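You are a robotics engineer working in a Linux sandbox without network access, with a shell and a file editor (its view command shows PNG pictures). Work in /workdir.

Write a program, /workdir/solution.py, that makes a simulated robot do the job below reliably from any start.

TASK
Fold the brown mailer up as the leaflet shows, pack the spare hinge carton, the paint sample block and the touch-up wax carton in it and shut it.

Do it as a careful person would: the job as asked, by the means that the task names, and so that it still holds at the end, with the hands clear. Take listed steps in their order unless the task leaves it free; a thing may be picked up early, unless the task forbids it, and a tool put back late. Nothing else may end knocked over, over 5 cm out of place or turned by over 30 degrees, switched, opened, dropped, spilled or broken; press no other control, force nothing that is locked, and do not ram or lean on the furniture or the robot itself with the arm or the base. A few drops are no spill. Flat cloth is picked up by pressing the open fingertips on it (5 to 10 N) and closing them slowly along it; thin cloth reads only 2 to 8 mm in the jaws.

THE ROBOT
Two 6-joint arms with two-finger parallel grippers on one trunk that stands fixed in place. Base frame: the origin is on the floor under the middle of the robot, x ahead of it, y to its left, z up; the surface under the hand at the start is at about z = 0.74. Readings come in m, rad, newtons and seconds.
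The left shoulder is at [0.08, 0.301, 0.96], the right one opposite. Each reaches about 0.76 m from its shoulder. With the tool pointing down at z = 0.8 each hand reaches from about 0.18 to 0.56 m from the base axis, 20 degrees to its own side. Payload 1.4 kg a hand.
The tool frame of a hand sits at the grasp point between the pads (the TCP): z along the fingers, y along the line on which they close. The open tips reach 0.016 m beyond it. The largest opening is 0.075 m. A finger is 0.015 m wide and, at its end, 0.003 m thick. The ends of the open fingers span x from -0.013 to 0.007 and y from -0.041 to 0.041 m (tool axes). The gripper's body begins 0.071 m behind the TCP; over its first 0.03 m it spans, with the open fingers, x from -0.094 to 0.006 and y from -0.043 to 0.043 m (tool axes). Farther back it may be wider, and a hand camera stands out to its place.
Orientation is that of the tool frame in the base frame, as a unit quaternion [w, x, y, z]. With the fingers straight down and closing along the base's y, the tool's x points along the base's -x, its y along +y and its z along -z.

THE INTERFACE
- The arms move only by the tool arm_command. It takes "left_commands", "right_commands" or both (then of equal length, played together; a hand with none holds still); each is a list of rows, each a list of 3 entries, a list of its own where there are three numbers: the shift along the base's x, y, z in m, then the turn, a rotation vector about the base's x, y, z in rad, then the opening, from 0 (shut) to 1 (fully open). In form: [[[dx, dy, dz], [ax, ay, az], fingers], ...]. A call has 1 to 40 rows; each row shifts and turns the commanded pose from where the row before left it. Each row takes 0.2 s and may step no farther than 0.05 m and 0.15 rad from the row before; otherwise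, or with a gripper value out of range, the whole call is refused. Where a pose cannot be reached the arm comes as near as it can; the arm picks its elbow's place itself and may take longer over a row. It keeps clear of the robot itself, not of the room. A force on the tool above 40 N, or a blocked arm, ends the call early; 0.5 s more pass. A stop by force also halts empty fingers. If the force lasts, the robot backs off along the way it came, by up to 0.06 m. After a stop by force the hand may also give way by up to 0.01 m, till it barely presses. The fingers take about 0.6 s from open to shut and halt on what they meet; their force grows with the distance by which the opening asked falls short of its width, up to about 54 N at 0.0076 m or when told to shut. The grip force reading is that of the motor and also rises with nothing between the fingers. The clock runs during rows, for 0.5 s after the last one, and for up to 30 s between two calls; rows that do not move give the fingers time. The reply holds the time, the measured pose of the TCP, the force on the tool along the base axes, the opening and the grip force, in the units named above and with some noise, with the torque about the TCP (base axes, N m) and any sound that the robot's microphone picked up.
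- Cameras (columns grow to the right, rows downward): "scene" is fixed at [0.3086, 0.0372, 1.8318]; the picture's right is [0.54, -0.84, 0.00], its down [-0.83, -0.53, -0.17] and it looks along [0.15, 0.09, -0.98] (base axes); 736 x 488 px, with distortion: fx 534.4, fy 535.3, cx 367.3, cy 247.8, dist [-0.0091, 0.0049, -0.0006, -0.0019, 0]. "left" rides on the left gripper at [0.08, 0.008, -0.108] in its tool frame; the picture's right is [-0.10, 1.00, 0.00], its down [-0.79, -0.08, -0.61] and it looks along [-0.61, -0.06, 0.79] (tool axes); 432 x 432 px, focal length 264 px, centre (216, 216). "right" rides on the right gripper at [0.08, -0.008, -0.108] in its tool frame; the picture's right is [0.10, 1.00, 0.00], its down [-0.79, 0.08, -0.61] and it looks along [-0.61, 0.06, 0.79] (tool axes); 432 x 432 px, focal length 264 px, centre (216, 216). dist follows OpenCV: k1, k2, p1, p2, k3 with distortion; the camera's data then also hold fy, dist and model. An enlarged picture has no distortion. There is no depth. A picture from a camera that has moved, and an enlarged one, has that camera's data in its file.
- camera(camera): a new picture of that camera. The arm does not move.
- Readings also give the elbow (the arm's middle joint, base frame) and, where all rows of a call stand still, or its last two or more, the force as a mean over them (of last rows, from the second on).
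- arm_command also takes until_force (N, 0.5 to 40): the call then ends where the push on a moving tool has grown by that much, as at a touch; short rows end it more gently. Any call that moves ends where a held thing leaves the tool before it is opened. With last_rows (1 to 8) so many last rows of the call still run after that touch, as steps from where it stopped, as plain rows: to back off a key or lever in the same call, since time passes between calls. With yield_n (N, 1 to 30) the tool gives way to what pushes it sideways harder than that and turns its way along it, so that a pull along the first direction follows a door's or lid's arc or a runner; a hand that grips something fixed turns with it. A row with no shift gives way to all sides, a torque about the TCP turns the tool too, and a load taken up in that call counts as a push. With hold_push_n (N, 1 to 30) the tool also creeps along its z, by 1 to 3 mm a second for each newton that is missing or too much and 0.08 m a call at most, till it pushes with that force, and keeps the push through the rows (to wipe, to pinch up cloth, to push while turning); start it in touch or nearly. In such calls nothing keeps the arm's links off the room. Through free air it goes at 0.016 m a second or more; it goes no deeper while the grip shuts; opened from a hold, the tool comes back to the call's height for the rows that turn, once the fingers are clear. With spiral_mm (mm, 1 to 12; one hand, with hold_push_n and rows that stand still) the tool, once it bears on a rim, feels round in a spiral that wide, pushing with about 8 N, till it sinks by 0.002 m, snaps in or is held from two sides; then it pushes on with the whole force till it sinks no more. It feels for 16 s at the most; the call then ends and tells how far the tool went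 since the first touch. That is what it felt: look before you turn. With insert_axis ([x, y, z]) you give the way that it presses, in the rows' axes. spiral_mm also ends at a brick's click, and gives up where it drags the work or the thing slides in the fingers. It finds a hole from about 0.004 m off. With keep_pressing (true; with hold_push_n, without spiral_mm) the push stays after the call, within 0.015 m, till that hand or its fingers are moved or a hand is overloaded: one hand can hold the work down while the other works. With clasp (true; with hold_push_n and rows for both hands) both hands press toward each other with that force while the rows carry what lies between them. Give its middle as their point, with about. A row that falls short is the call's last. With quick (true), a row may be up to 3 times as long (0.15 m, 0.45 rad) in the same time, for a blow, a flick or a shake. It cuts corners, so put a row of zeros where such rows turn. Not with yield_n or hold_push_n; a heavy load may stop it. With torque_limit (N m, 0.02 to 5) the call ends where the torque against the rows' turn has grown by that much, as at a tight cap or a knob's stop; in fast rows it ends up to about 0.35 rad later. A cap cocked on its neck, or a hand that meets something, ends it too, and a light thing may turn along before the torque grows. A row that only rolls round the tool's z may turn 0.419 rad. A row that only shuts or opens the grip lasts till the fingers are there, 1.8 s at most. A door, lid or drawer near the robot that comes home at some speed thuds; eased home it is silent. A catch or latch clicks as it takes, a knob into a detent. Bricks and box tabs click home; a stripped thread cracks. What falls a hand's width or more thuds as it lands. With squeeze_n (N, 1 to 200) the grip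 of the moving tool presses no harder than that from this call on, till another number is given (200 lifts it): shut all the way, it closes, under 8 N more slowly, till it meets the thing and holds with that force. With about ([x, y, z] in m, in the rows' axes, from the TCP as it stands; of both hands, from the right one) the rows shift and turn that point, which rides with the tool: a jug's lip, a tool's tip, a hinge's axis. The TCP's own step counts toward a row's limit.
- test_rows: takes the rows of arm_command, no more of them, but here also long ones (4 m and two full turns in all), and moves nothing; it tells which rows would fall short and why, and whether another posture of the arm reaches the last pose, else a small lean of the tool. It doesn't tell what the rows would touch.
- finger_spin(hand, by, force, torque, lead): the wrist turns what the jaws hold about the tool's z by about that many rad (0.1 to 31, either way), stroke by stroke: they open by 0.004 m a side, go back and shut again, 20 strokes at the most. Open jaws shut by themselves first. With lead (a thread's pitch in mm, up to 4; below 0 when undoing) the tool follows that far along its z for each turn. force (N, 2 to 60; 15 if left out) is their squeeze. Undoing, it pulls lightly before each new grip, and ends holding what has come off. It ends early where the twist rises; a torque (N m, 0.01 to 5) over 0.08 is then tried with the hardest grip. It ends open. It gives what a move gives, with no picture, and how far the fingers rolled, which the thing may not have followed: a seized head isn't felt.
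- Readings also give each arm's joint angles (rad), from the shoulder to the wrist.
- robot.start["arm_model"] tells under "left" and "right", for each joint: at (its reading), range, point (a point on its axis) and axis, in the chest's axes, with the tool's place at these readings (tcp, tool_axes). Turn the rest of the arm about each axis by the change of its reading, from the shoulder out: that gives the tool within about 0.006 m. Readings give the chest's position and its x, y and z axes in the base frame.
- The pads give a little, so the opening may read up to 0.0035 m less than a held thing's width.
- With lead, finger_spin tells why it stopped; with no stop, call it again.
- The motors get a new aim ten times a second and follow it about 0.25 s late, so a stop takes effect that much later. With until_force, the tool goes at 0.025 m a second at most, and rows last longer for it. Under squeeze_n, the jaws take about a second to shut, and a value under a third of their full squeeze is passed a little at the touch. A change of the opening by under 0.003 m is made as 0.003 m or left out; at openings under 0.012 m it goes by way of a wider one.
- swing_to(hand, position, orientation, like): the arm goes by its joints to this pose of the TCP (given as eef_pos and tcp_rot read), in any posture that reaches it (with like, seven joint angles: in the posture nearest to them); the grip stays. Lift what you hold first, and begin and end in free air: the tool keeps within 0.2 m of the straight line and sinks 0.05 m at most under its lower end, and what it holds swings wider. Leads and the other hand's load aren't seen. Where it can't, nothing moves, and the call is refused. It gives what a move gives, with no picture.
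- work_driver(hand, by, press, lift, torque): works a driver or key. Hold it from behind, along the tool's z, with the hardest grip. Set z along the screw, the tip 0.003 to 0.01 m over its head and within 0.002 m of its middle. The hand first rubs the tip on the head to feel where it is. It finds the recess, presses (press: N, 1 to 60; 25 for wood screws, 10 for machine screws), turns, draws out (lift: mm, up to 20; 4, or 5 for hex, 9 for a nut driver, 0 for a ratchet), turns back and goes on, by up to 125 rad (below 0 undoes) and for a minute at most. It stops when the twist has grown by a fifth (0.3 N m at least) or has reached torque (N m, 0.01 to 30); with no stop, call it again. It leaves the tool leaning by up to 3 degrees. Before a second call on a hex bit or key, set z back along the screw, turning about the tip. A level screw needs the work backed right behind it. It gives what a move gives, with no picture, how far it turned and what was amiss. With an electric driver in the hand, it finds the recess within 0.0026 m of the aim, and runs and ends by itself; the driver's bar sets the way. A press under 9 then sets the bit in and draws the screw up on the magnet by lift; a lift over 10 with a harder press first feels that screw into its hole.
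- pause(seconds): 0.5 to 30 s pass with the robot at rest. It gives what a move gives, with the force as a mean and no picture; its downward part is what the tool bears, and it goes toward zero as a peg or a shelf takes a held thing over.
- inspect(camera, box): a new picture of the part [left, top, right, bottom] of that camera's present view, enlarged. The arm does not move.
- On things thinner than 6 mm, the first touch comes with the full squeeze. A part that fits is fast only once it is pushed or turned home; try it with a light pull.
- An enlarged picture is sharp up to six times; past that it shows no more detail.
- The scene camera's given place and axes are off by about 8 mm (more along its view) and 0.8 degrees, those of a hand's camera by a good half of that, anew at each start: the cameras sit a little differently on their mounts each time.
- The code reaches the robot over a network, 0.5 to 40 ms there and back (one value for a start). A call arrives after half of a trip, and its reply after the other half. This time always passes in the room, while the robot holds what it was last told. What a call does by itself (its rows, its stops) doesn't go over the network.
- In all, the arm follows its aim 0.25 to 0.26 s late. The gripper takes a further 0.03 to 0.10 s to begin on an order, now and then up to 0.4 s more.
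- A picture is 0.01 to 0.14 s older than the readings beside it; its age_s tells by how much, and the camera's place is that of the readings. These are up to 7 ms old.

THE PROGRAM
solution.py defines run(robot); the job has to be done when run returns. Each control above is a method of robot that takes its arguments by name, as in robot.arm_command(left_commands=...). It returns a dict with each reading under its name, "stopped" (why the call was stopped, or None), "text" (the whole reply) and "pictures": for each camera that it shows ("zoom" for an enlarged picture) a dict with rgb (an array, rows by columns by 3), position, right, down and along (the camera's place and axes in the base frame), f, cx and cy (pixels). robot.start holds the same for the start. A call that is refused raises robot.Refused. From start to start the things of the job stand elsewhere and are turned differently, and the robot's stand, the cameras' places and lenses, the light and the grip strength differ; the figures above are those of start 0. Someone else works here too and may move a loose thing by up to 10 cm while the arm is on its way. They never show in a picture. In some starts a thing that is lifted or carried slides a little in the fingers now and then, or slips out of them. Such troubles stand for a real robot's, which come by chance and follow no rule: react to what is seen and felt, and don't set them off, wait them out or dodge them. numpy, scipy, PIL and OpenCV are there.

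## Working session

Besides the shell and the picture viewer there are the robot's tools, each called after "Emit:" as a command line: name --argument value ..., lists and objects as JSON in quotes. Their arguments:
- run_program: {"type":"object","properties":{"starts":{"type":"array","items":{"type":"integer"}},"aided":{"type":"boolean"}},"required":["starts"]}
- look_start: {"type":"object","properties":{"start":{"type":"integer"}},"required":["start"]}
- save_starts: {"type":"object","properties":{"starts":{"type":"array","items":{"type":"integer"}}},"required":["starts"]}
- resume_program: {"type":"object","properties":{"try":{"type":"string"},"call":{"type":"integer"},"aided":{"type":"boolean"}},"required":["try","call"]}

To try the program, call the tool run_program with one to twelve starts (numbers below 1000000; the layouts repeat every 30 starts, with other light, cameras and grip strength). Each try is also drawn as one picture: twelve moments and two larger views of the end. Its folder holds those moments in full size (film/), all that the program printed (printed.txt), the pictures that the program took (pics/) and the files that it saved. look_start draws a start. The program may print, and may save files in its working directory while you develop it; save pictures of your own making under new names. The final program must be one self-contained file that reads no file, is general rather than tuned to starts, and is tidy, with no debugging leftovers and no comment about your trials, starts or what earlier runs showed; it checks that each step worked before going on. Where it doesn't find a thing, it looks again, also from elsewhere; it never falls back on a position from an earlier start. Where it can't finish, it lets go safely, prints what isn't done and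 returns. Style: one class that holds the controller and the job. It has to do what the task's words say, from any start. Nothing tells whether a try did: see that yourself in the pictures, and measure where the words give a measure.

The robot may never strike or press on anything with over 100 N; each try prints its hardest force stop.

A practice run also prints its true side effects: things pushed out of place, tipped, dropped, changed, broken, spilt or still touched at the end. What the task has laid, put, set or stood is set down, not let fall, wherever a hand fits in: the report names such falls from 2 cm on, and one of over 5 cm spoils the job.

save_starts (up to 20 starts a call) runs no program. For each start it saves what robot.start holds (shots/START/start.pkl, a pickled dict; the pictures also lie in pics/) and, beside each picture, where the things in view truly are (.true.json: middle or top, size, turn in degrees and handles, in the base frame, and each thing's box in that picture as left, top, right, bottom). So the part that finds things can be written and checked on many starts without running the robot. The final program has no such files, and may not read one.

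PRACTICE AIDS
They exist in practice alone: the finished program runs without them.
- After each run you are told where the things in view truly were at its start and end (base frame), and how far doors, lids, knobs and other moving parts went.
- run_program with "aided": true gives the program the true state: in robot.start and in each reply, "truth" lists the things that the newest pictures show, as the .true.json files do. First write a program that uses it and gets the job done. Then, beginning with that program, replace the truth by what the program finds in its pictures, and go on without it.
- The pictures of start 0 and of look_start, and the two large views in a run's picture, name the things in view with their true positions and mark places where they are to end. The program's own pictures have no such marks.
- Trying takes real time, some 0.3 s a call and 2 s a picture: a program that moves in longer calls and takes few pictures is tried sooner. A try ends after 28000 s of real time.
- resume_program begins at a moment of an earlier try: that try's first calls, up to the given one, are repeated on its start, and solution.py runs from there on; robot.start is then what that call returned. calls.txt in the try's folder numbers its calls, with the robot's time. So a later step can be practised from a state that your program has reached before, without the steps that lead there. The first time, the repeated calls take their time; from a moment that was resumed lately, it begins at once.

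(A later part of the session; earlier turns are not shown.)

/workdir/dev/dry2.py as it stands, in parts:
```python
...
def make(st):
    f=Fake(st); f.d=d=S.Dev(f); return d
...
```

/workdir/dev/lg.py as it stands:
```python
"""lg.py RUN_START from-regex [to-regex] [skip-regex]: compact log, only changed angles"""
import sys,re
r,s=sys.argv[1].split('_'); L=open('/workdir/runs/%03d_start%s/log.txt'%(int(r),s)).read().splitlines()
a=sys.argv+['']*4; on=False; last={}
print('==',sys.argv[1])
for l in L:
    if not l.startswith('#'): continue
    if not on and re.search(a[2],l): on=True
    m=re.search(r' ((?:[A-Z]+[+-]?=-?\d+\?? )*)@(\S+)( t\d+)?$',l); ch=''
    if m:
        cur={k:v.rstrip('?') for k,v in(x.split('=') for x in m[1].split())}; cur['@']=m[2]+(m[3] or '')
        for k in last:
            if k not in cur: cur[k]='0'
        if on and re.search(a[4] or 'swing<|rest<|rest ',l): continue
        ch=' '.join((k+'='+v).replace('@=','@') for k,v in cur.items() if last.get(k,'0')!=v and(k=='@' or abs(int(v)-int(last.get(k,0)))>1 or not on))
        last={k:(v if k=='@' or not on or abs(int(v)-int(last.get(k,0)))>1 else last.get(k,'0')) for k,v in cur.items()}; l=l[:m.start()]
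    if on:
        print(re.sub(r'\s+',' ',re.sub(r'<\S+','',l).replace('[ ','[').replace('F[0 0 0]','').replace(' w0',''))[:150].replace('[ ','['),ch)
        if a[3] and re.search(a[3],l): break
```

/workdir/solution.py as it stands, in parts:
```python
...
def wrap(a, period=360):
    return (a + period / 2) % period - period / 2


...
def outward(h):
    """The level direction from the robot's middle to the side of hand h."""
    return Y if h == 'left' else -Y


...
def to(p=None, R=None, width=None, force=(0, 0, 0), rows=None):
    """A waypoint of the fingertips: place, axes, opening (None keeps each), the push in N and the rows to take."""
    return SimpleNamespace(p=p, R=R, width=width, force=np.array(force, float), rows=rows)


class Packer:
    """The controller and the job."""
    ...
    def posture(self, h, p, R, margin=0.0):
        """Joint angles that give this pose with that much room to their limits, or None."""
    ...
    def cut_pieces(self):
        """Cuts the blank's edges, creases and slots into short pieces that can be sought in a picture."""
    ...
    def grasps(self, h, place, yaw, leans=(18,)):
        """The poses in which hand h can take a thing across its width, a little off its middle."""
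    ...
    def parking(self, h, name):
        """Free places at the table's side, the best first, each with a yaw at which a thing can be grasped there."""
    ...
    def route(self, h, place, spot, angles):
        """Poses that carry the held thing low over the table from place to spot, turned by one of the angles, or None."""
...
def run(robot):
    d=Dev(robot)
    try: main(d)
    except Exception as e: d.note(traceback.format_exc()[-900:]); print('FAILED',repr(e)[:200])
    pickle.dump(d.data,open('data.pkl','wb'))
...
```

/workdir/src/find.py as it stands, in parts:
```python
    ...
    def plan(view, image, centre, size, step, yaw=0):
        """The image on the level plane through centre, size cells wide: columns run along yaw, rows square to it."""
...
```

Emit:
run_program --starts '[1,5,8,20]' --aided true

```text
start 1: the program ran to its end; ended at 786 s after 424 calls; force stops 0; side effects: spares is still touched; spares left dust is still touched; picture: runs/119_start1/film.png
truly, at the start (base frame, m): brown mailer middle [0.417, 0.004, 0.741], turned -174.0 degrees; spare hinge carton middle [0.493, 0.23, 0.75], turned 79.0 degrees; brown mailer inside top [0.418, 0.0, 0.743], turned -174.0 degrees; paint sample block middle [0.459, 0.442, 0.748], turned -178.0 degrees; touch-up wax carton middle [0.458, -0.389, 0.749], turned -147.0 degrees; brown mailer right front ear middle [0.281, 0.083, 0.741], turned to -0.0 degrees (shut 90.0, open 0.0); brown mailer front wall middle [0.407, 0.098, 0.741], turned to 0.0 degrees (shut 90.0, open 0.0); brown mailer right back ear middle [0.3, -0.101, 0.741], turned to 0.0 degrees (shut 90.0, open 0.0); brown mailer right wall top middle [0.246, -0.014, 0.741], turned to -0.0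 degrees (shut 90.0, open 0.0); brown mailer right outer wall middle [0.282, -0.01, 0.741], turned to -0.0 degrees (shut 90.0, open 0.0); brown mailer right inner wall middle [0.211, -0.018, 0.741], turned to -0.0 degrees (shut 90.0, open 0.0); brown mailer right lid wing middle [0.322, -0.194, 0.741], turned to 0.0 degrees (shut 90.0, open 0.0); brown mailer back wall middle [0.427, -0.089, 0.741], turned to -0.0 degrees (shut 90.0, open 0.0); brown mailer left front ear middle [0.534, 0.11, 0.741], turned to -0.0 degrees (shut 90.0, open 0.0); brown mailer lid middle [0.437, -0.181, 0.741], turned to -0.0 degrees (shut 90.0, open 0.0); brown mailer left outer wall middle [0.553, 0.019, 0.741], turned to 0.0 degrees (shut 90.0, open 0.0)
truly, at the end (base frame, m): brown mailer middle [0.421, -0.003, 0.741], turned -87.0 degrees; spare hinge carton middle [0.591, 0.453, 0.75], turned 16.0 degrees; brown mailer inside top [0.425, -0.003, 0.743], turned -87.0 degrees; paint sample block middle [0.459, 0.442, 0.748], turned -178.0 degrees; touch-up wax carton middle [0.439, -0.446, 0.749], turned 158.0 degrees; brown mailer front wall middle [0.359, -0.006, 0.774], turned to 88.7 degrees (shut 90.0, open 0.0); brown mailer lid middle [0.501, 0.001, 0.864], turned to -11.2 degrees (shut 90.0, open 0.0); brown mailer right inner wall middle [0.426, -0.099, 0.774], turned to 86.4 degrees (shut 90.0, open 0.0); brown mailer right outer wall middle [0.426, -0.106, 0.774], turned to 89.6 degrees (shut 90.0, open 0.0); brown mailer back wall middle [0.484, 0.0, 0.774], turned to 86.7 degrees (shut 90.0, open 0.0); brown mailer left lid wing middle [0.498, 0.117, 0.864], turned to -6.5 degrees (shut 90.0, open 0.0); brown mailer right wall top middle [0.426, -0.103, 0.806],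 turned to 93.0 degrees (shut 90.0, open 0.0); brown mailer left back ear middle [0.452, 0.097, 0.774], turned to 93.1 degrees (shut 90.0, open 0.0); brown mailer left front ear middle [0.382, 0.095, 0.773], turned to 90.6 degrees (shut 90.0, open 0.0); brown mailer tuck flap middle [0.523, 0.002, 0.95], turned to -0.3 degrees (shut 90.0, open 0.0); brown mailer left outer wall middle [0.414, 0.133, 0.742], turned to 0.0 degrees (shut 90.0, open 0.0)
truly, parts that move: brown mailer right front ear turns from 90 (shut) to 0 (open) degrees: -0 at the start, -20.7 to 172 on the way, 89.5 at the end; brown mailer front wall turns from 90 (shut) to 0 (open) degrees: 0 at the start, 0 to 148.9 on the way, 88.7 at the end; brown mailer right back ear turns from 90 (shut) to 0 (open) degrees: 0 at the start, -55.4 to 157.1 on the way, 89.5 at the end; brown mailer right wall top turns from 90 (shut) to 0 (open) degrees: -0 at the start, -0 to 94.3 on the way, 93 at the end; brown mailer right outer wall turns from 90 (shut) to 0 (open) degrees: -0 at the start, -0 to 90.4 on the way, 89.6 at the end; brown mailer right inner wall turns from 90 (shut) to 0 (open) degrees: -0 at the start, -0 to 109.1 on the way, 86.4 at the end; brown mailer right lid wing turns from 90 (shut) to 0 (open) degrees: 0 at the start, -1.9 to 18.3 on the way, 3.3 at the end; brown mailer back wall turns from 90 (shut) to 0 (open) degrees: -0 at the start, -0 to 155.3 on the way, 86.7 at the end
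walls FW=89 BW=92 L=-1 FE-=-14 BE-=-27 FE+=-14 BE+=-27 @448,-62/0
side1 FW=88? BW=88? FE-=91 BE-=93 FE+=90 BE+=90? W+=3 O+=90 T+=93 I+=86 @426,2/-87
FAILED RuntimeError('row 4 (row 4: the arm would meet the other arm; short by 0.004 m and 0.017 rad)')

start 5: the program ran to its end; ended at 399 s after 220 calls; force stops 0; side effects: none; picture: runs/119_start5/film.png
truly, at the start (base frame, m): brown mailer middle [0.478, 0.059, 0.741], turned -143.0 degrees; spare hinge carton middle [0.595, 0.427, 0.75], turned -115.0 degrees; brown mailer inside top [0.48, 0.055, 0.743], turned -143.0 degrees; paint sample block middle [0.421, 0.439, 0.748], turned -76.0 degrees; touch-up wax carton middle [0.393, -0.182, 0.749], turned -56.0 degrees; brown mailer right inner wall middle [0.313, -0.067, 0.741], turned to 0.0 degrees (shut 90.0, open 0.0); brown mailer right wall top middle [0.341, -0.045, 0.741], turned to 0.0 degrees (shut 90.0, open 0.0); brown mailer right outer wall middle [0.369, -0.024, 0.741], turned to 0.0 degrees (shut 90.0, open 0.0); brown mailer right front ear middle [0.32, 0.055, 0.741], turned to -0.0 degrees (shut 90.0, open 0.0); brown mailer front wall middle [0.421, 0.133, 0.741], turned to 0.0 degrees (shut 90.0, open 0.0); brown mailer right back ear middle [0.432, -0.092, 0.741], turned to 0.0 degrees (shut 90.0, open 0.0); brown mailer left front ear middle [0.523, 0.209, 0.741], turned to -0.0 degrees (shut 90.0, open 0.0); brown mailer right lid wing middle [0.498, -0.161, 0.741], turned to 0.0 degrees (shut 90.0, open 0.0); brown mailer back wall middle [0.535, -0.016, 0.741], turned to -0.0 degrees (shut 90.0, open 0.0); brown mailer left outer wall middle [0.586, 0.141, 0.741], turned to 0.0 degrees (shut 90.0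, open 0.0); brown mailer left wall top middle [0.615, 0.162, 0.741], turned to 0.0 degrees (shut 90.0, open 0.0)
truly, at the end (base frame, m): brown mailer middle [0.425, -0.181, 0.742], turned -5.0 degrees; spare hinge carton middle [0.595, 0.427, 0.75], turned -115.0 degrees; brown mailer inside top [0.425, -0.177, 0.743], turned -5.0 degrees; paint sample block middle [0.421, 0.439, 0.748], turned -76.0 degrees; touch-up wax carton middle [0.429, -0.475, 0.749], turned -63.0 degrees; brown mailer tuck flap middle [0.447, 0.09, 0.773], turned to 0.8 degrees (shut 90.0, open 0.0); brown mailer lid middle [0.44, 0.004, 0.754], turned to 12.4 degrees (shut 90.0, open 0.0); brown mailer left lid wing middle [0.324, 0.014, 0.754], turned to 0.0 degrees (shut 90.0, open 0.0); brown mailer right lid wing middle [0.556, -0.005, 0.754], turned to 0.0 degrees (shut 90.0, open 0.0); brown mailer left front ear middle [0.291, -0.263, 0.742], turned to -0.0 degrees (shut 90.0, open 0.0); brown mailer back wall middle [0.433, -0.087, 0.742], turned to -0.2 degrees (shut 90.0, open 0.0); brown mailer left back ear middle [0.306, -0.078, 0.742], turned to -0.0 degrees (shut 90.0, open 0.0); brown mailer right back ear middle [0.56, -0.099, 0.742], turned to -0.0 degrees (shut 90.0, open 0.0); brown mailer front wall middle [0.417, -0.274, 0.742], turned to 0.0 degrees (shut 90.0, open 0.0); brown mailer left inner wall middle [0.219, -0.164, 0.742], turned to 0.1 degrees (shut 90.0, open 0.0); brown mailer left wall top middle [0.254, -0.167, 0.742], turned to -0.0 degrees (shut 90.0, open 0.0)
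truly, parts that move: brown mailer right inner wall turns from 90 (shut) to 0 (open) degrees: 0 at the start, 0 to 0 on the way, 0 at the end; brown mailer right wall top turns from 90 (shut) to 0 (open) degrees: 0 at the start, 0 to 0 on the way, -0 at the end; brown mailer right outer wall turns from 90 (shut) to 0 (open) degrees: 0 at the start, 0 to 0 on the way, 0 at the end; brown mailer right front ear turns from 90 (shut) to 0 (open) degrees: -0 at the start, -0 to -0 on the way, 0 at the end; brown mailer front wall turns from 90 (shut) to 0 (open) degrees: 0 at the start, 0 to 0.1 on the way, 0 at the end; brown mailer right back ear turns from 90 (shut) to 0 (open) degrees: 0 at the start, 0 to 0 on the way, -0 at the end; brown mailer left front ear turns from 90 (shut) to 0 (open) degrees: -0 at the start, -0 to -0 on the way, -0 at the end; brown mailer right lid wing turns from 90 (shut) to 0 (open) degrees: 0 at the start, 0 to 0 on the way, 0 at the end
FAILED RuntimeError('the right hand cannot reach [ 0.16 -0.66  0.99]')

start 8: the program ran to its end; ended at 270 s after 163 calls; force stops 1, the hardest at 40 N; side effects: spares hinge is still touched; paint sample block was let fall 3 cm into its place; picture: runs/119_start8/film.png
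truly, at the start (base frame, m): brown mailer middle [0.385, 0.059, 0.741], turned -68.0 degrees; spare hinge carton middle [0.565, 0.406, 0.75], turned -94.0 degrees; brown mailer inside top [0.389, 0.061, 0.743], turned -68.0 degrees; paint sample block middle [0.316, 0.417, 0.748], turned -14.0 degrees; touch-up wax carton middle [0.31, -0.405, 0.749], turned 121.0 degrees; brown mailer front wall middle [0.298, 0.024, 0.741], turned to 0.0 degrees (shut 90.0, open 0.0); brown mailer right front ear middle [0.347, -0.094, 0.741], turned to -0.0 degrees (shut 90.0, open 0.0); brown mailer left inner wall middle [0.307, 0.251, 0.741], turned to 0.0 degrees (shut 90.0, open 0.0); brown mailer left wall top middle [0.32, 0.219, 0.741], turned to 0.0 degrees (shut 90.0, open 0.0); brown mailer right outer wall middle [0.436, -0.066, 0.741], turned to 0.0 degrees (shut 90.0, open 0.0); brown mailer left front ear middle [0.251, 0.143, 0.741], turned to -0.0 degrees (shut 90.0, open 0.0); brown mailer left outer wall middle [0.334, 0.185, 0.741], turned to 0.0 degrees (shut 90.0, open 0.0); brown mailer right wall top middle [0.45, -0.1, 0.741], turned to 0.0 degrees (shut 90.0, open 0.0); brown mailer left back ear middle [0.423, 0.212, 0.741], turned to 0.0 degrees (shut 90.0, open 0.0); brown mailer right inner wall middle [0.463, -0.132, 0.741], turned to 0.0 degrees (shut 90.0, open 0.0); brown mailer back wall middle [0.472, 0.095, 0.741], turned to -0.0 degrees (shut 90.0, open 0.0)
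truly, at the end (base frame, m): brown mailer middle [0.385, 0.059, 0.741], turned -68.0 degrees; spare hinge carton middle [0.534, 0.365, 0.75], turned -94.0 degrees; brown mailer inside top [0.389, 0.061, 0.743], turned -68.0 degrees; paint sample block middle [0.38, 0.452, 0.748], turned 18.0 degrees; touch-up wax carton middle [0.377, -0.442, 0.749], turned 155.0 degrees; brown mailer left lid wing middle [0.515, 0.238, 0.741], turned to 0.0 degrees (shut 90.0, open 0.0); brown mailer left back ear middle [0.423, 0.212, 0.741], turned to 0.0 degrees (shut 90.0, open 0.0); brown mailer tuck flap middle [0.64, 0.163, 0.741], turned to -0.0 degrees (shut 90.0, open 0.0); brown mailer lid middle [0.558, 0.13, 0.741], turned to -0.0 degrees (shut 90.0, open 0.0); brown mailer left inner wall middle [0.307, 0.251, 0.741], turned to 0.0 degrees (shut 90.0, open 0.0); brown mailer left wall top middle [0.32, 0.219, 0.741], turned to 0.0 degrees (shut 90.0, open 0.0); brown mailer left outer wall middle [0.334, 0.185, 0.741], turned to 0.0 degrees (shut 90.0, open 0.0); brown mailer back wall middle [0.472, 0.095, 0.741], turned to -0.0 degrees (shut 90.0, open 0.0); brown mailer right lid wing middle [0.602, 0.022, 0.741], turned to 0.0 degrees (shut 90.0, open 0.0); brown mailer left front ear middle [0.251, 0.143, 0.741], turned to -0.0 degrees (shut 90.0, open 0.0); brown mailer right back ear middle [0.519, -0.024, 0.741], turned to 0.0 degrees (shut 90.0, open 0.0)
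truly, parts that move: brown mailer front wall turns from 90 (shut) to 0 (open) degrees: 0 at the start, 0 to 0 on the way, 0 at the end; brown mailer right front ear turns from 90 (shut) to 0 (open) degrees: -0 at the start, -0 to -0 on the way, -0 at the end; brown mailer left inner wall turns from 90 (shut) to 0 (open) degrees: 0 at the start, 0 to 0 on the way, 0 at the end; brown mailer left wall top turns from 90 (shut) to 0 (open) degrees: 0 at the start, 0 to 0 on the way, 0 at the end; brown mailer right outer wall turns from 90 (shut) to 0 (open) degrees: 0 at the start, 0 to 0 on the way, 0 at the end; brown mailer left front ear turns from 90 (shut) to 0 (open) degrees: -0 at the start, -0 to -0 on the way, -0 at the end; brown mailer left outer wall turns from 90 (shut) to 0 (open) degrees: 0 at the start, 0 to 0 on the way, 0 at the end; brown mailer right wall top turns from 90 (shut) to 0 (open) degrees: 0 at the start, 0 to 0 on the way, 0 at the end
FAILED RuntimeError('stopped in row 5 (left hand): the force on the tool passed its limit at 40 N (the readings are from after the stop); the commanded pose is now the measured one')

start 20: the program ran to its end; ended at 750 s after 405 calls; force stops 0; side effects: spares is still touched; spares right side is still touched; spares right inner is still touched; picture: runs/119_start20/film.png
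truly, at the start (base frame, m): brown mailer middle [0.464, -0.071, 0.741], turned -176.0 degrees; spare hinge carton middle [0.432, 0.256, 0.75], turned -89.0 degrees; brown mailer inside top [0.464, -0.075, 0.743], turned -176.0 degrees; paint sample block middle [0.476, 0.442, 0.748], turned -30.0 degrees; touch-up wax carton middle [0.361, -0.44, 0.749], turned -158.0 degrees; brown mailer right wall top middle [0.293, -0.084, 0.741], turned to 0.0 degrees (shut 90.0, open 0.0); brown mailer right outer wall middle [0.328, -0.082, 0.741], turned to -0.0 degrees (shut 90.0, open 0.0); brown mailer right inner wall middle [0.257, -0.087, 0.741], turned to 0.0 degrees (shut 90.0, open 0.0); brown mailer right back ear middle [0.344, -0.173, 0.741], turned to 0.0 degrees (shut 90.0, open 0.0); brown mailer right front ear middle [0.33, 0.011, 0.741], turned to -0.0 degrees (shut 90.0, open 0.0); brown mailer right lid wing middle [0.363, -0.267, 0.741], turned to 0.0 degrees (shut 90.0, open 0.0); brown mailer back wall middle [0.471, -0.165, 0.741], turned to -0.0 degrees (shut 90.0, open 0.0); brown mailer front wall middle [0.457, 0.023, 0.741], turned to 0.0 degrees (shut 90.0, open 0.0); brown mailer lid middle [0.479, -0.257, 0.741], turned to -0.0 degrees (shut 90.0, open 0.0); brown mailer left back ear middle [0.598, -0.153, 0.741], turned to 0.0 degrees (shut 90.0, open 0.0); brown mailer left outer wall middle [0.599, -0.06, 0.741], turned to 0.0 degrees (shut 90.0, open 0.0)
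truly, at the end (base frame, m): brown mailer middle [0.41, -0.002, 0.741], turned -89.0 degrees; spare hinge carton middle [0.587, 0.462, 0.75], turned 19.0 degrees; paint sample block middle [0.476, 0.442, 0.748], turned -30.0 degrees; touch-up wax carton middle [0.361, -0.44, 0.749], turned -158.0 degrees; brown mailer right front ear middle [0.377, -0.102, 0.774], turned to 90.0 degrees (shut 90.0, open 0.0); brown mailer right inner wall middle [0.412, -0.08, 0.779], turned to 47.0 degrees (shut 90.0, open 0.0); brown mailer right outer wall middle [0.412, -0.105, 0.774], turned to 90.4 degrees (shut 90.0, open 0.0); brown mailer right wall top middle [0.412, -0.101, 0.806], turned to 99.0 degrees (shut 90.0, open 0.0); brown mailer front wall middle [0.347, -0.003, 0.774], turned to 87.5 degrees (shut 90.0, open 0.0); brown mailer right back ear middle [0.448, -0.101, 0.775], turned to 90.0 degrees (shut 90.0, open 0.0); brown mailer left front ear middle [0.373, 0.096, 0.774], turned to 93.0 degrees (shut 90.0, open 0.0); brown mailer back wall middle [0.474, -0.001, 0.774], turned to 86.0 degrees (shut 90.0, open 0.0); brown mailer left back ear middle [0.444, 0.099, 0.775], turned to 89.4 degrees (shut 90.0, open 0.0); brown mailer left outer wall middle [0.407, 0.134, 0.742], turned to 0.3 degrees (shut 90.0, open 0.0); brown mailer right lid wing middle [0.482, -0.117, 0.867], turned to 3.5 degrees (shut 90.0, open 0.0); brown mailer lid middle [0.481, 0.0, 0.866], turned to -0.7 degrees (shut 90.0, open 0.0)
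truly, parts that move: brown mailer right wall top turns from 90 (shut) to 0 (open) degrees: 0 at the start, 0 to 99 on the way, 99 at the end; brown mailer right outer wall turns from 90 (shut) to 0 (open) degrees: -0 at the start, -0 to 90.4 on the way, 90.4 at the end; brown mailer right inner wall turns from 90 (shut) to 0 (open) degrees: 0 at the start, 0 to 47 on the way, 47 at the end; brown mailer right back ear turns from 90 (shut) to 0 (open) degrees: 0 at the start, -49.5 to 152.5 on the way, 90 at the end; brown mailer right front ear turns from 90 (shut) to 0 (open) degrees: -0 at the start, -60.6 to 172 on the way, 90 at the end; brown mailer right lid wing turns from 90 (shut) to 0 (open) degrees: 0 at the start, -2.5 to 3.5 on the way, 3.5 at the end; brown mailer back wall turns from 90 (shut) to 0 (open) degrees: -0 at the start, -0 to 153.7 on the way, 86 at the end; brown mailer front wall turns from 90 (shut) to 0 (open) degrees: 0 at the start, 0 to 157.4 on the way, 87.5 at the end
walls FW=93 BW=91 L=-2 FE-=-30 BE-=-24 FE+=-30 BE+=-24 @441,-80/-6
FAILED RuntimeError('row 2 (row 2: the arm would meet the other arm; short by 0.016 m and 0.052 rad)')
```

```bash
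cd /workdir; python3 dev/lg.py 119_1 'SNAP ears' '' 'swing|rest|track|stand_by'; tail -12 runs/119_start1/log.txt | cut -c1-150 | grep -A1 File | tail -8; python3 dev/lg.py 119_20 'SNAP ears' '' 'swing|rest|track|stand_by'
```

```text
== 119_1
#338 SNAP ears 
#340 grip_front l e[5 1 -4] w3  FW=80 @411,2/-90
#341 raise_side l e[-2 0 -2] w3  FW=66 @415,0/-90 t17
#342 slip_under r e[2 -1 -7]  
#343 slip_under r e[4 -9 -1] F[0 1 -2]  @414,0/-90 t17
#344 set_front l e[-2 1 -5] F[0 0 -4] w3  FW=88 O+=5 T+=2 I+=2 @410,2/-90
#345 set_front l e[1 -5 0] w35  @410,3/-90
#349 hold_base l e[2 -8 5] F[0 0 -18]  @410,4/-90
#350 raise_side r e[-1 4 2] F[0 2 0]  O+=84 T+=7 I+=6
#351 raise_side r e[1 0 -1]  O+=40 T+=1 I+=1 @411,4/-90
#352 shift r e[5 -1 -1]  
#356 LOOK [-3 2] 0.0 
#357 set_back r e[-5 -1 0] w4  BW=72 L=12 W+=-2
#358 set_back r e[1 2 -1] w30  BW=85 L=2 W+=0
#362 LOOK [0 0] 0.0 
#362 SET back 87.7 85.2 
#365 LOOK [0 0] 0.0 
#366 set_back r e[-2 1 -3] w3  
#367 set_back r e[2 0 -1] w30  BW=89 L=0
#371 LOOK [0 0] 0.0 
#371 SET back 89.7 89.2 
#374 LOOK [0 0] 0.0 
#374 ROLL 88.0 89.2 
#375 roll_side r e[-8 -3 -2] w30  
#376 roll_side r e[-3 2 -1] F[0 2 -1] w50  O+=87 T+=4 I+=3
#377 roll_side r e[-3 4 2] F[0 1 -4] w70  O+=90 T+=55 I+=13
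#378 roll_side r e[5 -9 -2] F[0 2 -5] w52  FE+=89 BE+=89 W+=18 O+=86 T+=68 I+=66 @415,7/-87
#380 roll_side r e[-7 4 -9] F[0 2 -6] w36  W+=3 O+=90 T+=82
#381 shift l e[48 -27 26]  O+=88 @427,17/-87 t1
#383 lock_side r e[-2 11 0] F[0 0 -2] w36  FE+=91 BE+=91 O+=90 T+=88 I+=76 @424,10/-88
#384 lock_side r e[-2 0 -3] w8  BW=87 T+=71 I+=109 @425,5/-89
#385 lock_side r e[-1 2 -3] F[0 0 -8] w9  
#386 lock_side r e[-3 3 -4] F[0 0 -14] w9  T+=78 I+=102 @425,4/-89
#387 lock_side r e[-8 2 -11] F[0 0 -22] w9 click, click T+=80 I+=100 @422,3/-89
#388 lock_side r e[5 3 0] w30  @422,2/-89
#392 LOOK [11 -2] 1.0 
#393 seat_side r e[-4 -1 -5]  @423,2/-88
#396 seat_side r e[-3 4 -1] F[0 0 -20]  T+=94 I+=86 @425,2/-87
#397 seat_side r e[3 4 3]  @426,2/-87
#401 LOOK [4 0] 2.0 
#402 SNAP side1 
#404 grip_front r e[-1 2 -4] w3  @422,2/-87
#405 raise_side r e[-3 -1 -3] w3  @424,0/-86 t1
#406 slip_under l e[50 -52 60]  
#407 slip_under l e[52 -53 59] F[0 -1 -2]  @425,0/-86 t1
#408 set_front r e[-3 -1 -4] F[0 0 -4] w3  @421,-3/-87
#409 set_front r e[2 3 -2] w35  
#413 hold_base r e[3 7 4] F[0 0 -18]  
#414 raise_side l e[60 -56 66] F[0 -2 0]  L=-4
#415 raise_side l e[56 -51 62]  W-=-2
#416 shift l e[62 -45 58]  L=-2
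#420 LOOK [-5 -5] 0.0 
#420 ROLL 88.7 88.2 
#421 roll_side l e[47 -51 61] w30  
#422 roll_side l e[55 -49 56] F[0 -2 -1] w50  L=-8 W-=-8
#423 roll_side l e[52 -48 54] F[0 -1 -4] w70  L=-12
#424 roll_side l e[0 0 0] w68  W-=-6
#424 ~~~~~~~~~~~^^^ 
  File "solution.py", line 1467, in move
    try: super().move(paths,*a,**k)
--
  File "solution.py", line 285, in move
    self.send(steps + steps[-1:] * wait, options)
--
  File "solution.py", line 312, in send
    raise RuntimeError(stop)
== 119_20
#345 SNAP ears 
#347 grip_front l e[3 0 -2] w3  FW=81 @403,-10/-92
#348 raise_side l e[1 1 -2] w3  FW=67 @411,-10/-92 t15
#349 slip_under r e[2 -3 -6]  
#350 slip_under r e[3 -8 0] F[0 1 -2]  @410,-9/-92 t16
#351 set_front l e[1 1 -3] F[0 0 -4] w3  FW=88 O+=6 T+=3 I+=2 @406,-7/-91
#352 set_front l e[3 -5 0] w35  @406,-5/-91
#356 hold_base l e[5 -5 6] F[0 0 -18]  @406,-4/-91
#357 raise_side r e[-3 4 3] F[0 2 0]  O+=84 T+=7 I+=6
#358 raise_side r e[1 -1 -2]  O+=39 T+=1 I+=1
#359 shift r e[5 -2 -1]  
#363 LOOK [0 5] 1.0 
#364 set_back r e[-6 0 -2] w4  BW=69 L=15 W+=-2
#365 set_back r e[1 0 -2] w30  BW=85 L=2 W+=0
#369 LOOK [0 0] 0.0 
#369 SET back 87.7 85.4 
#372 LOOK [0 0] 0.0 
#373 set_back r e[-2 0 -4] w2  BW=87
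#374 set_back r e[2 -1 -1] w30  BW=90 L=0
#378 LOOK [0 0] 0.0 
#378 SET back 89.54 89.6 
#381 LOOK [0 0] 0.0 
#382 set_back r e[1 0 -5] w3  
#383 set_back r e[2 0 -3] w30  @407,-4/-91
#387 LOOK [1 0] 0.0 
#387 SET back 88.02000000000001 89.9 
#390 LOOK [0 0] 0.0 
#391 set_back r e[0 -1 -4] w3  
#392 set_back r e[1 0 -2] w30  BW=88
#396 LOOK [0 0] 0.0 
#396 SET back 86.26 88.4 
#399 LOOK [0 0] 0.0 
#399 ROLL 87.6 88.4 
#400 roll_side r e[-5 -2 -2] w30  
#401 roll_side r e[-4 3 -1] F[0 2 -1] w50  O+=88 T+=4 I+=3
#402 roll_side r e[-7 5 -1] F[0 1 -4] w70  O+=90 T+=62 I+=14
#403 roll_side r e[0 3 -5] F[0 2 -5] w42  BW=86 FE+=89 W+=4 T+=95 I+=36 @410,-2/-89
#404 roll_side r e[-3 3 -6] F[0 2 -6] w37  T+=99 I+=47
#405 shift l e[0 0 0]  
#405 ~~~~~~~~~~~~^^^^^^^^^^ 
```

```bash
cd /workdir; python3 dev/lg.py 119_5 'PARKED' '' 'swing|rest|press|track' | tail -32;  python3 dev/lg.py 119_8 'SNAP cal' '' 'swing|rest'; grep gauge runs/119*/log.txt | cut -c1-170
```

```text
#137 pull r e[5 -5 2] F[0 -1 -3]  
#138 shift r e[6 -5 1]  
#149 pick r e[2 -1 -1] F[0 0 1] w29  
#150 park r e[8 -3 3] w75  
#154 pull r e[4 -4 1] F[0 -1 -3]  
#155 shift r e[5 -4 0]  
#155 PARKED touch-up wax carton [430 -474] -63 None 
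#161 LOOK [0 0] 0.0  
#165 slide_blank l e[4 -2 1] r e[-2 0 -7]  @417,-28/-96
#171 LOOK [-13 43] -23.0  
#174 slide_blank l e[9 2 1] r e[3 -4 -7]  @412,-39/-55
#180 LOOK [-18 32] -29.0  
#183 slide_blank l e[8 3 0] r e[3 -7 -4]  @415,-55/-21
#189 LOOK [-15 16] -20.8  
#192 slide_blank l e[8 0 1] r e[3 0 -3]  @428,-65/-5
#198 LOOK [-2 6] -4.8  
#199 SNAP A  
#204 pry_lid l e[-2 -1 3] F[0 0 -4] w75  
#205 pry_lid l e[-5 4 -3] F[-1 -9 0] w75  
#207 pry_lid l e[-4 3 -3] F[-1 -8 -4] w75  L=38 TF=7
#207 pry_lid l e[-4 3 -3] F[-1 -8 -4] w75  
#207 RETRY the left hand cannot reach [0.46 0.29 0.86] 
#208 shift l e[11 -1 5] w75  TF=0
#209 shift r e[8 6 7]  L=10
#215 LOOK [0 0] 0.0 
#216 slip_under l e[5 6 -3]  
#217 slip_under l e[4 9 1] F[0 -1 -2]  
#218 sweep l e[-3 -3 1] F[0 -1 1]  L=16 @424,-164/-4
#219 sweep l e[-1 -5 7] F[0 -2 2]  @424,-185/-4 t7
#220 bend_back l e[3 -4 -1]  L=12 @425,-181/-5
#220 shift r e[-2 -2 1]  
#220 ^ 
== 119_8
#83 SNAP calibrated  
#100 track l e[0 0 -2] w75  
#108 track l e[0 -1 -1] w75  
#110 track l e[-5 -1 1] w75  
#111 pick l e[2 1 -3] w50  
#113 park l e[2 1 3] w15  
#114 track l e[-1 -1 1]  
#115 set_down l e[1 -1 -5] F[0 0 -1] w59  
#116 shift l e[1 -1 -1] w59  
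#117 PARKED paint sample block [373 450] 18 (array([-1, -1]), -1) 
#119 track r e[3 5 -5] w75  
#121 track r e[-7 6 -6] F[-1 0 3] w75  
#122 pick r e[0 -2 -3] F[-1 -1 7] w30  
#123 park r e[0 6 -7] w30  
#124 track r e[-5 9 -8] w30  
#125 set_down r e[-1 6 -4] F[-1 0 2] w40  
#126 shift r e[8 2 -3] w40  
#127 PARKED touch-up wax carton [372 -444] 155 (array([-4, 2]), 1) 
#129 track l e[4 -1 3] w75  
#131 track l e[-2 1 -2] w75  
#132 pick l e[-1 0 -5] w48  
#133 park l e[5 0 -3] w74  
#135 press l e[-6 -2 0]  
#136 press l e[-1 -1 0] F[0 0 -3]  
#137 pull l e[0 0 0] F[-1 0 -3]  
#138 shift l e[6 1 -1]  
#145 track l e[4 -4 1] w75  
#147 track l e[-4 -3 -1] w75  
#148 pick l e[19 2 14] F[0 1 0] w36  
#149 pick l e[4 2 -1] w74  
#156 track l e[2 -1 1] w74  
#158 track l e[-6 -2 -2] w74  
#159 pick l e[4 0 0] w48  
#160 park l e[5 0 -6] w75  
#162 press l e[-4 0 0]  
#163 press l e[0 0 0]  
#163 n.py", line 946, in park 
runs/119_start1/log.txt:#82 gauge (array([0.417, 0.004, 0.   ]), array([0.406, 0.001, 0.   ]), np.float64(-0.049585565889287864)) 0.22999999999999998 0.73
runs/119_start20/log.txt:#79 gauge (array([ 0.464, -0.071,  0.   ]), array([ 0.464, -0.059,  0.   ]), np.float64(1.8306500731898723)) 0.235 0.78
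runs/119_start5/log.txt:#79 gauge (array([0.478, 0.059, 0.   ]), array([0.477, 0.06 , 0.   ]), np.float64(0.16628043340688237)) 0.28500000000000003 0.8049999999999999
runs/119_start8/log.txt:#82 gauge (array([0.385, 0.059, 0.   ]), array([0.379, 0.057, 0.   ]), np.float64(0.10230512905172873)) 0.18 0.685
```

```bash
cd /workdir; sed -n '378,381p' runs/119_start1/calls.txt | cut -c1-420; sed -n '113,114p;162,164p' runs/119_start8/calls.txt | cut -c1-300; cat > dev/snap.py <<'EOF'
import sys,pickle,glob,re,os,numpy as np
sys.path.insert(0,'/workdir'); os.makedirs('/tmp/dry',exist_ok=True); os.chdir('/tmp/dry')
import solution as S
def load(run,i):
    r,s=run.split('_'); D='/workdir/runs/%03d_start%s/'%(int(r),s); k=pickle.load(open(D+'keys.pkl','rb'))[i]
    d=S.Packer.__new__(S.Packer); d.__dict__.update(pickle.load(open(D+'snap%.1f.pkl'%k[0],'rb'))); d.cut_pieces(); return d
EOF
cat > /tmp/t.py <<'EOF'
import sys; sys.path.insert(0,'/workdir/dev')
from snap import *
for run,h,n,goods in(('119_5','right',S.WAX,{S.WAX:((.393,-.182),-56)}),('119_8','left',S.HINGE,{S.HINGE:((.565,.406),-94),S.PAINT:((.373,.45),18)})):
    d=load(run,0); d.goods={k:(np.r_[p,S.TABLE],y) for k,(p,y) in goods.items()}
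    place,yaw=d.goods[n]; p,R=next(d.grasps(h,place,yaw,(18,8,28,0,36,-10))); d.arms[h].q=d.posture(h,p,R); d.arms[h].goal=S.to(p,R,0)
    sp=list(d.parking(h,n)); print(run,len(sp),R[:,0],d.arms[h].q, d.table.near,d.table.far)
    print([round(d.table.room[np.argmin(abs(d.table.y-0.45*S.outward(h)[1])),np.argmin(abs(d.table.x-x))],3) for x in np.arange(0.28,0.62,0.03)])
    for spot,sy in sp[:4]:
        a=S.wrap(sy-yaw,180); print(spot,sy,a,d.route(h,place,spot,(a,a-180*np.sign(a))) is not None)
EOF
python3 /tmp/t.py
```

```text
378 702.6 s arm_command
379 704.8 s arm_command
380 705.5 s arm_command
381 707.7 s arm_command
113 172.7 s arm_command
114 173.4 s arm_command
162 268.9 s arm_command
163 270.3 s arm_command
119_5 0 [-0.532  0.788 -0.309] [0.423 0.584 2.01  0.507 1.873 1.392] 0.28500000000000003 0.8049999999999999
[np.float32(0.0), np.float32(0.0), np.float32(0.0), np.float32(0.0), np.float32(0.0), np.float32(0.0), np.float32(0.0), np.float32(0.0), np.float32(0.0), np.float32(0.0), np.float32(0.0), np.float32(0.012)]
119_8 0 [-0.066 -0.949 -0.309] [-0.151  1.165  0.921  1.007  1.882  1.339] 0.18 0.685
[np.float32(0.0), np.float32(0.0), np.float32(0.0), np.float32(0.019), np.float32(0.048), np.float32(0.076), np.float32(0.067), np.float32(0.038), np.float32(0.01), np.float32(0.0), np.float32(0.0), np.float32(0.019)]
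```

View /workdir/runs/119_start8/film.png

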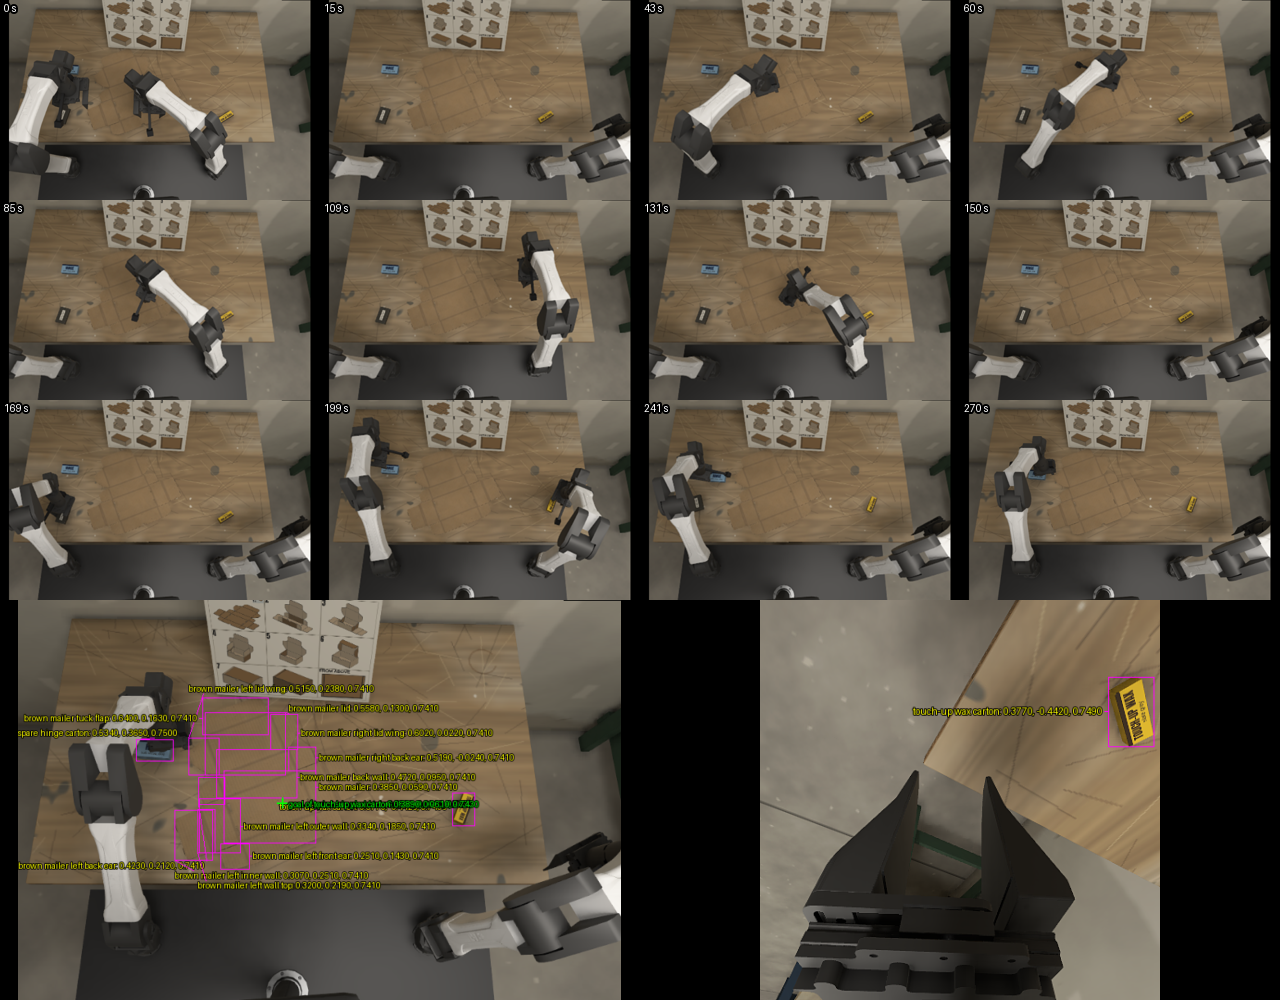

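```bash
cd /workdir; cat > /tmp/t.py <<'EOF'
import sys; sys.argv=['x','0']; sys.path.insert(0,'/workdir/dev')
import dry2, numpy as np, cv2
S=dry2.S; out=[]
for st in range(30):
    d=dry2.make(st); v=d.scene
    im=d.plan(v,np.asarray(d.robot.start['pictures']['scene']['rgb']),np.array([0.5,0,S.TABLE]),200,0.008).astype(np.uint8)
    im=np.ascontiguousarray(im.transpose(1,0,2)[::-1,::-1])[45:160]
    for y in(-0.5,0.5): c=int(100-y/0.008); im[::3,c]=(255,0,0)
    cv2.putText(im,str(st),(90,112),0,0.4,(0,255,0)); out.append(im)
cv2.imwrite('/tmp/a.png',np.vstack([np.hstack(out[i:i+6]) for i in range(0,30,6)])[...,::-1])
EOF
python3 /tmp/t.py
```

```text
(no output)
```

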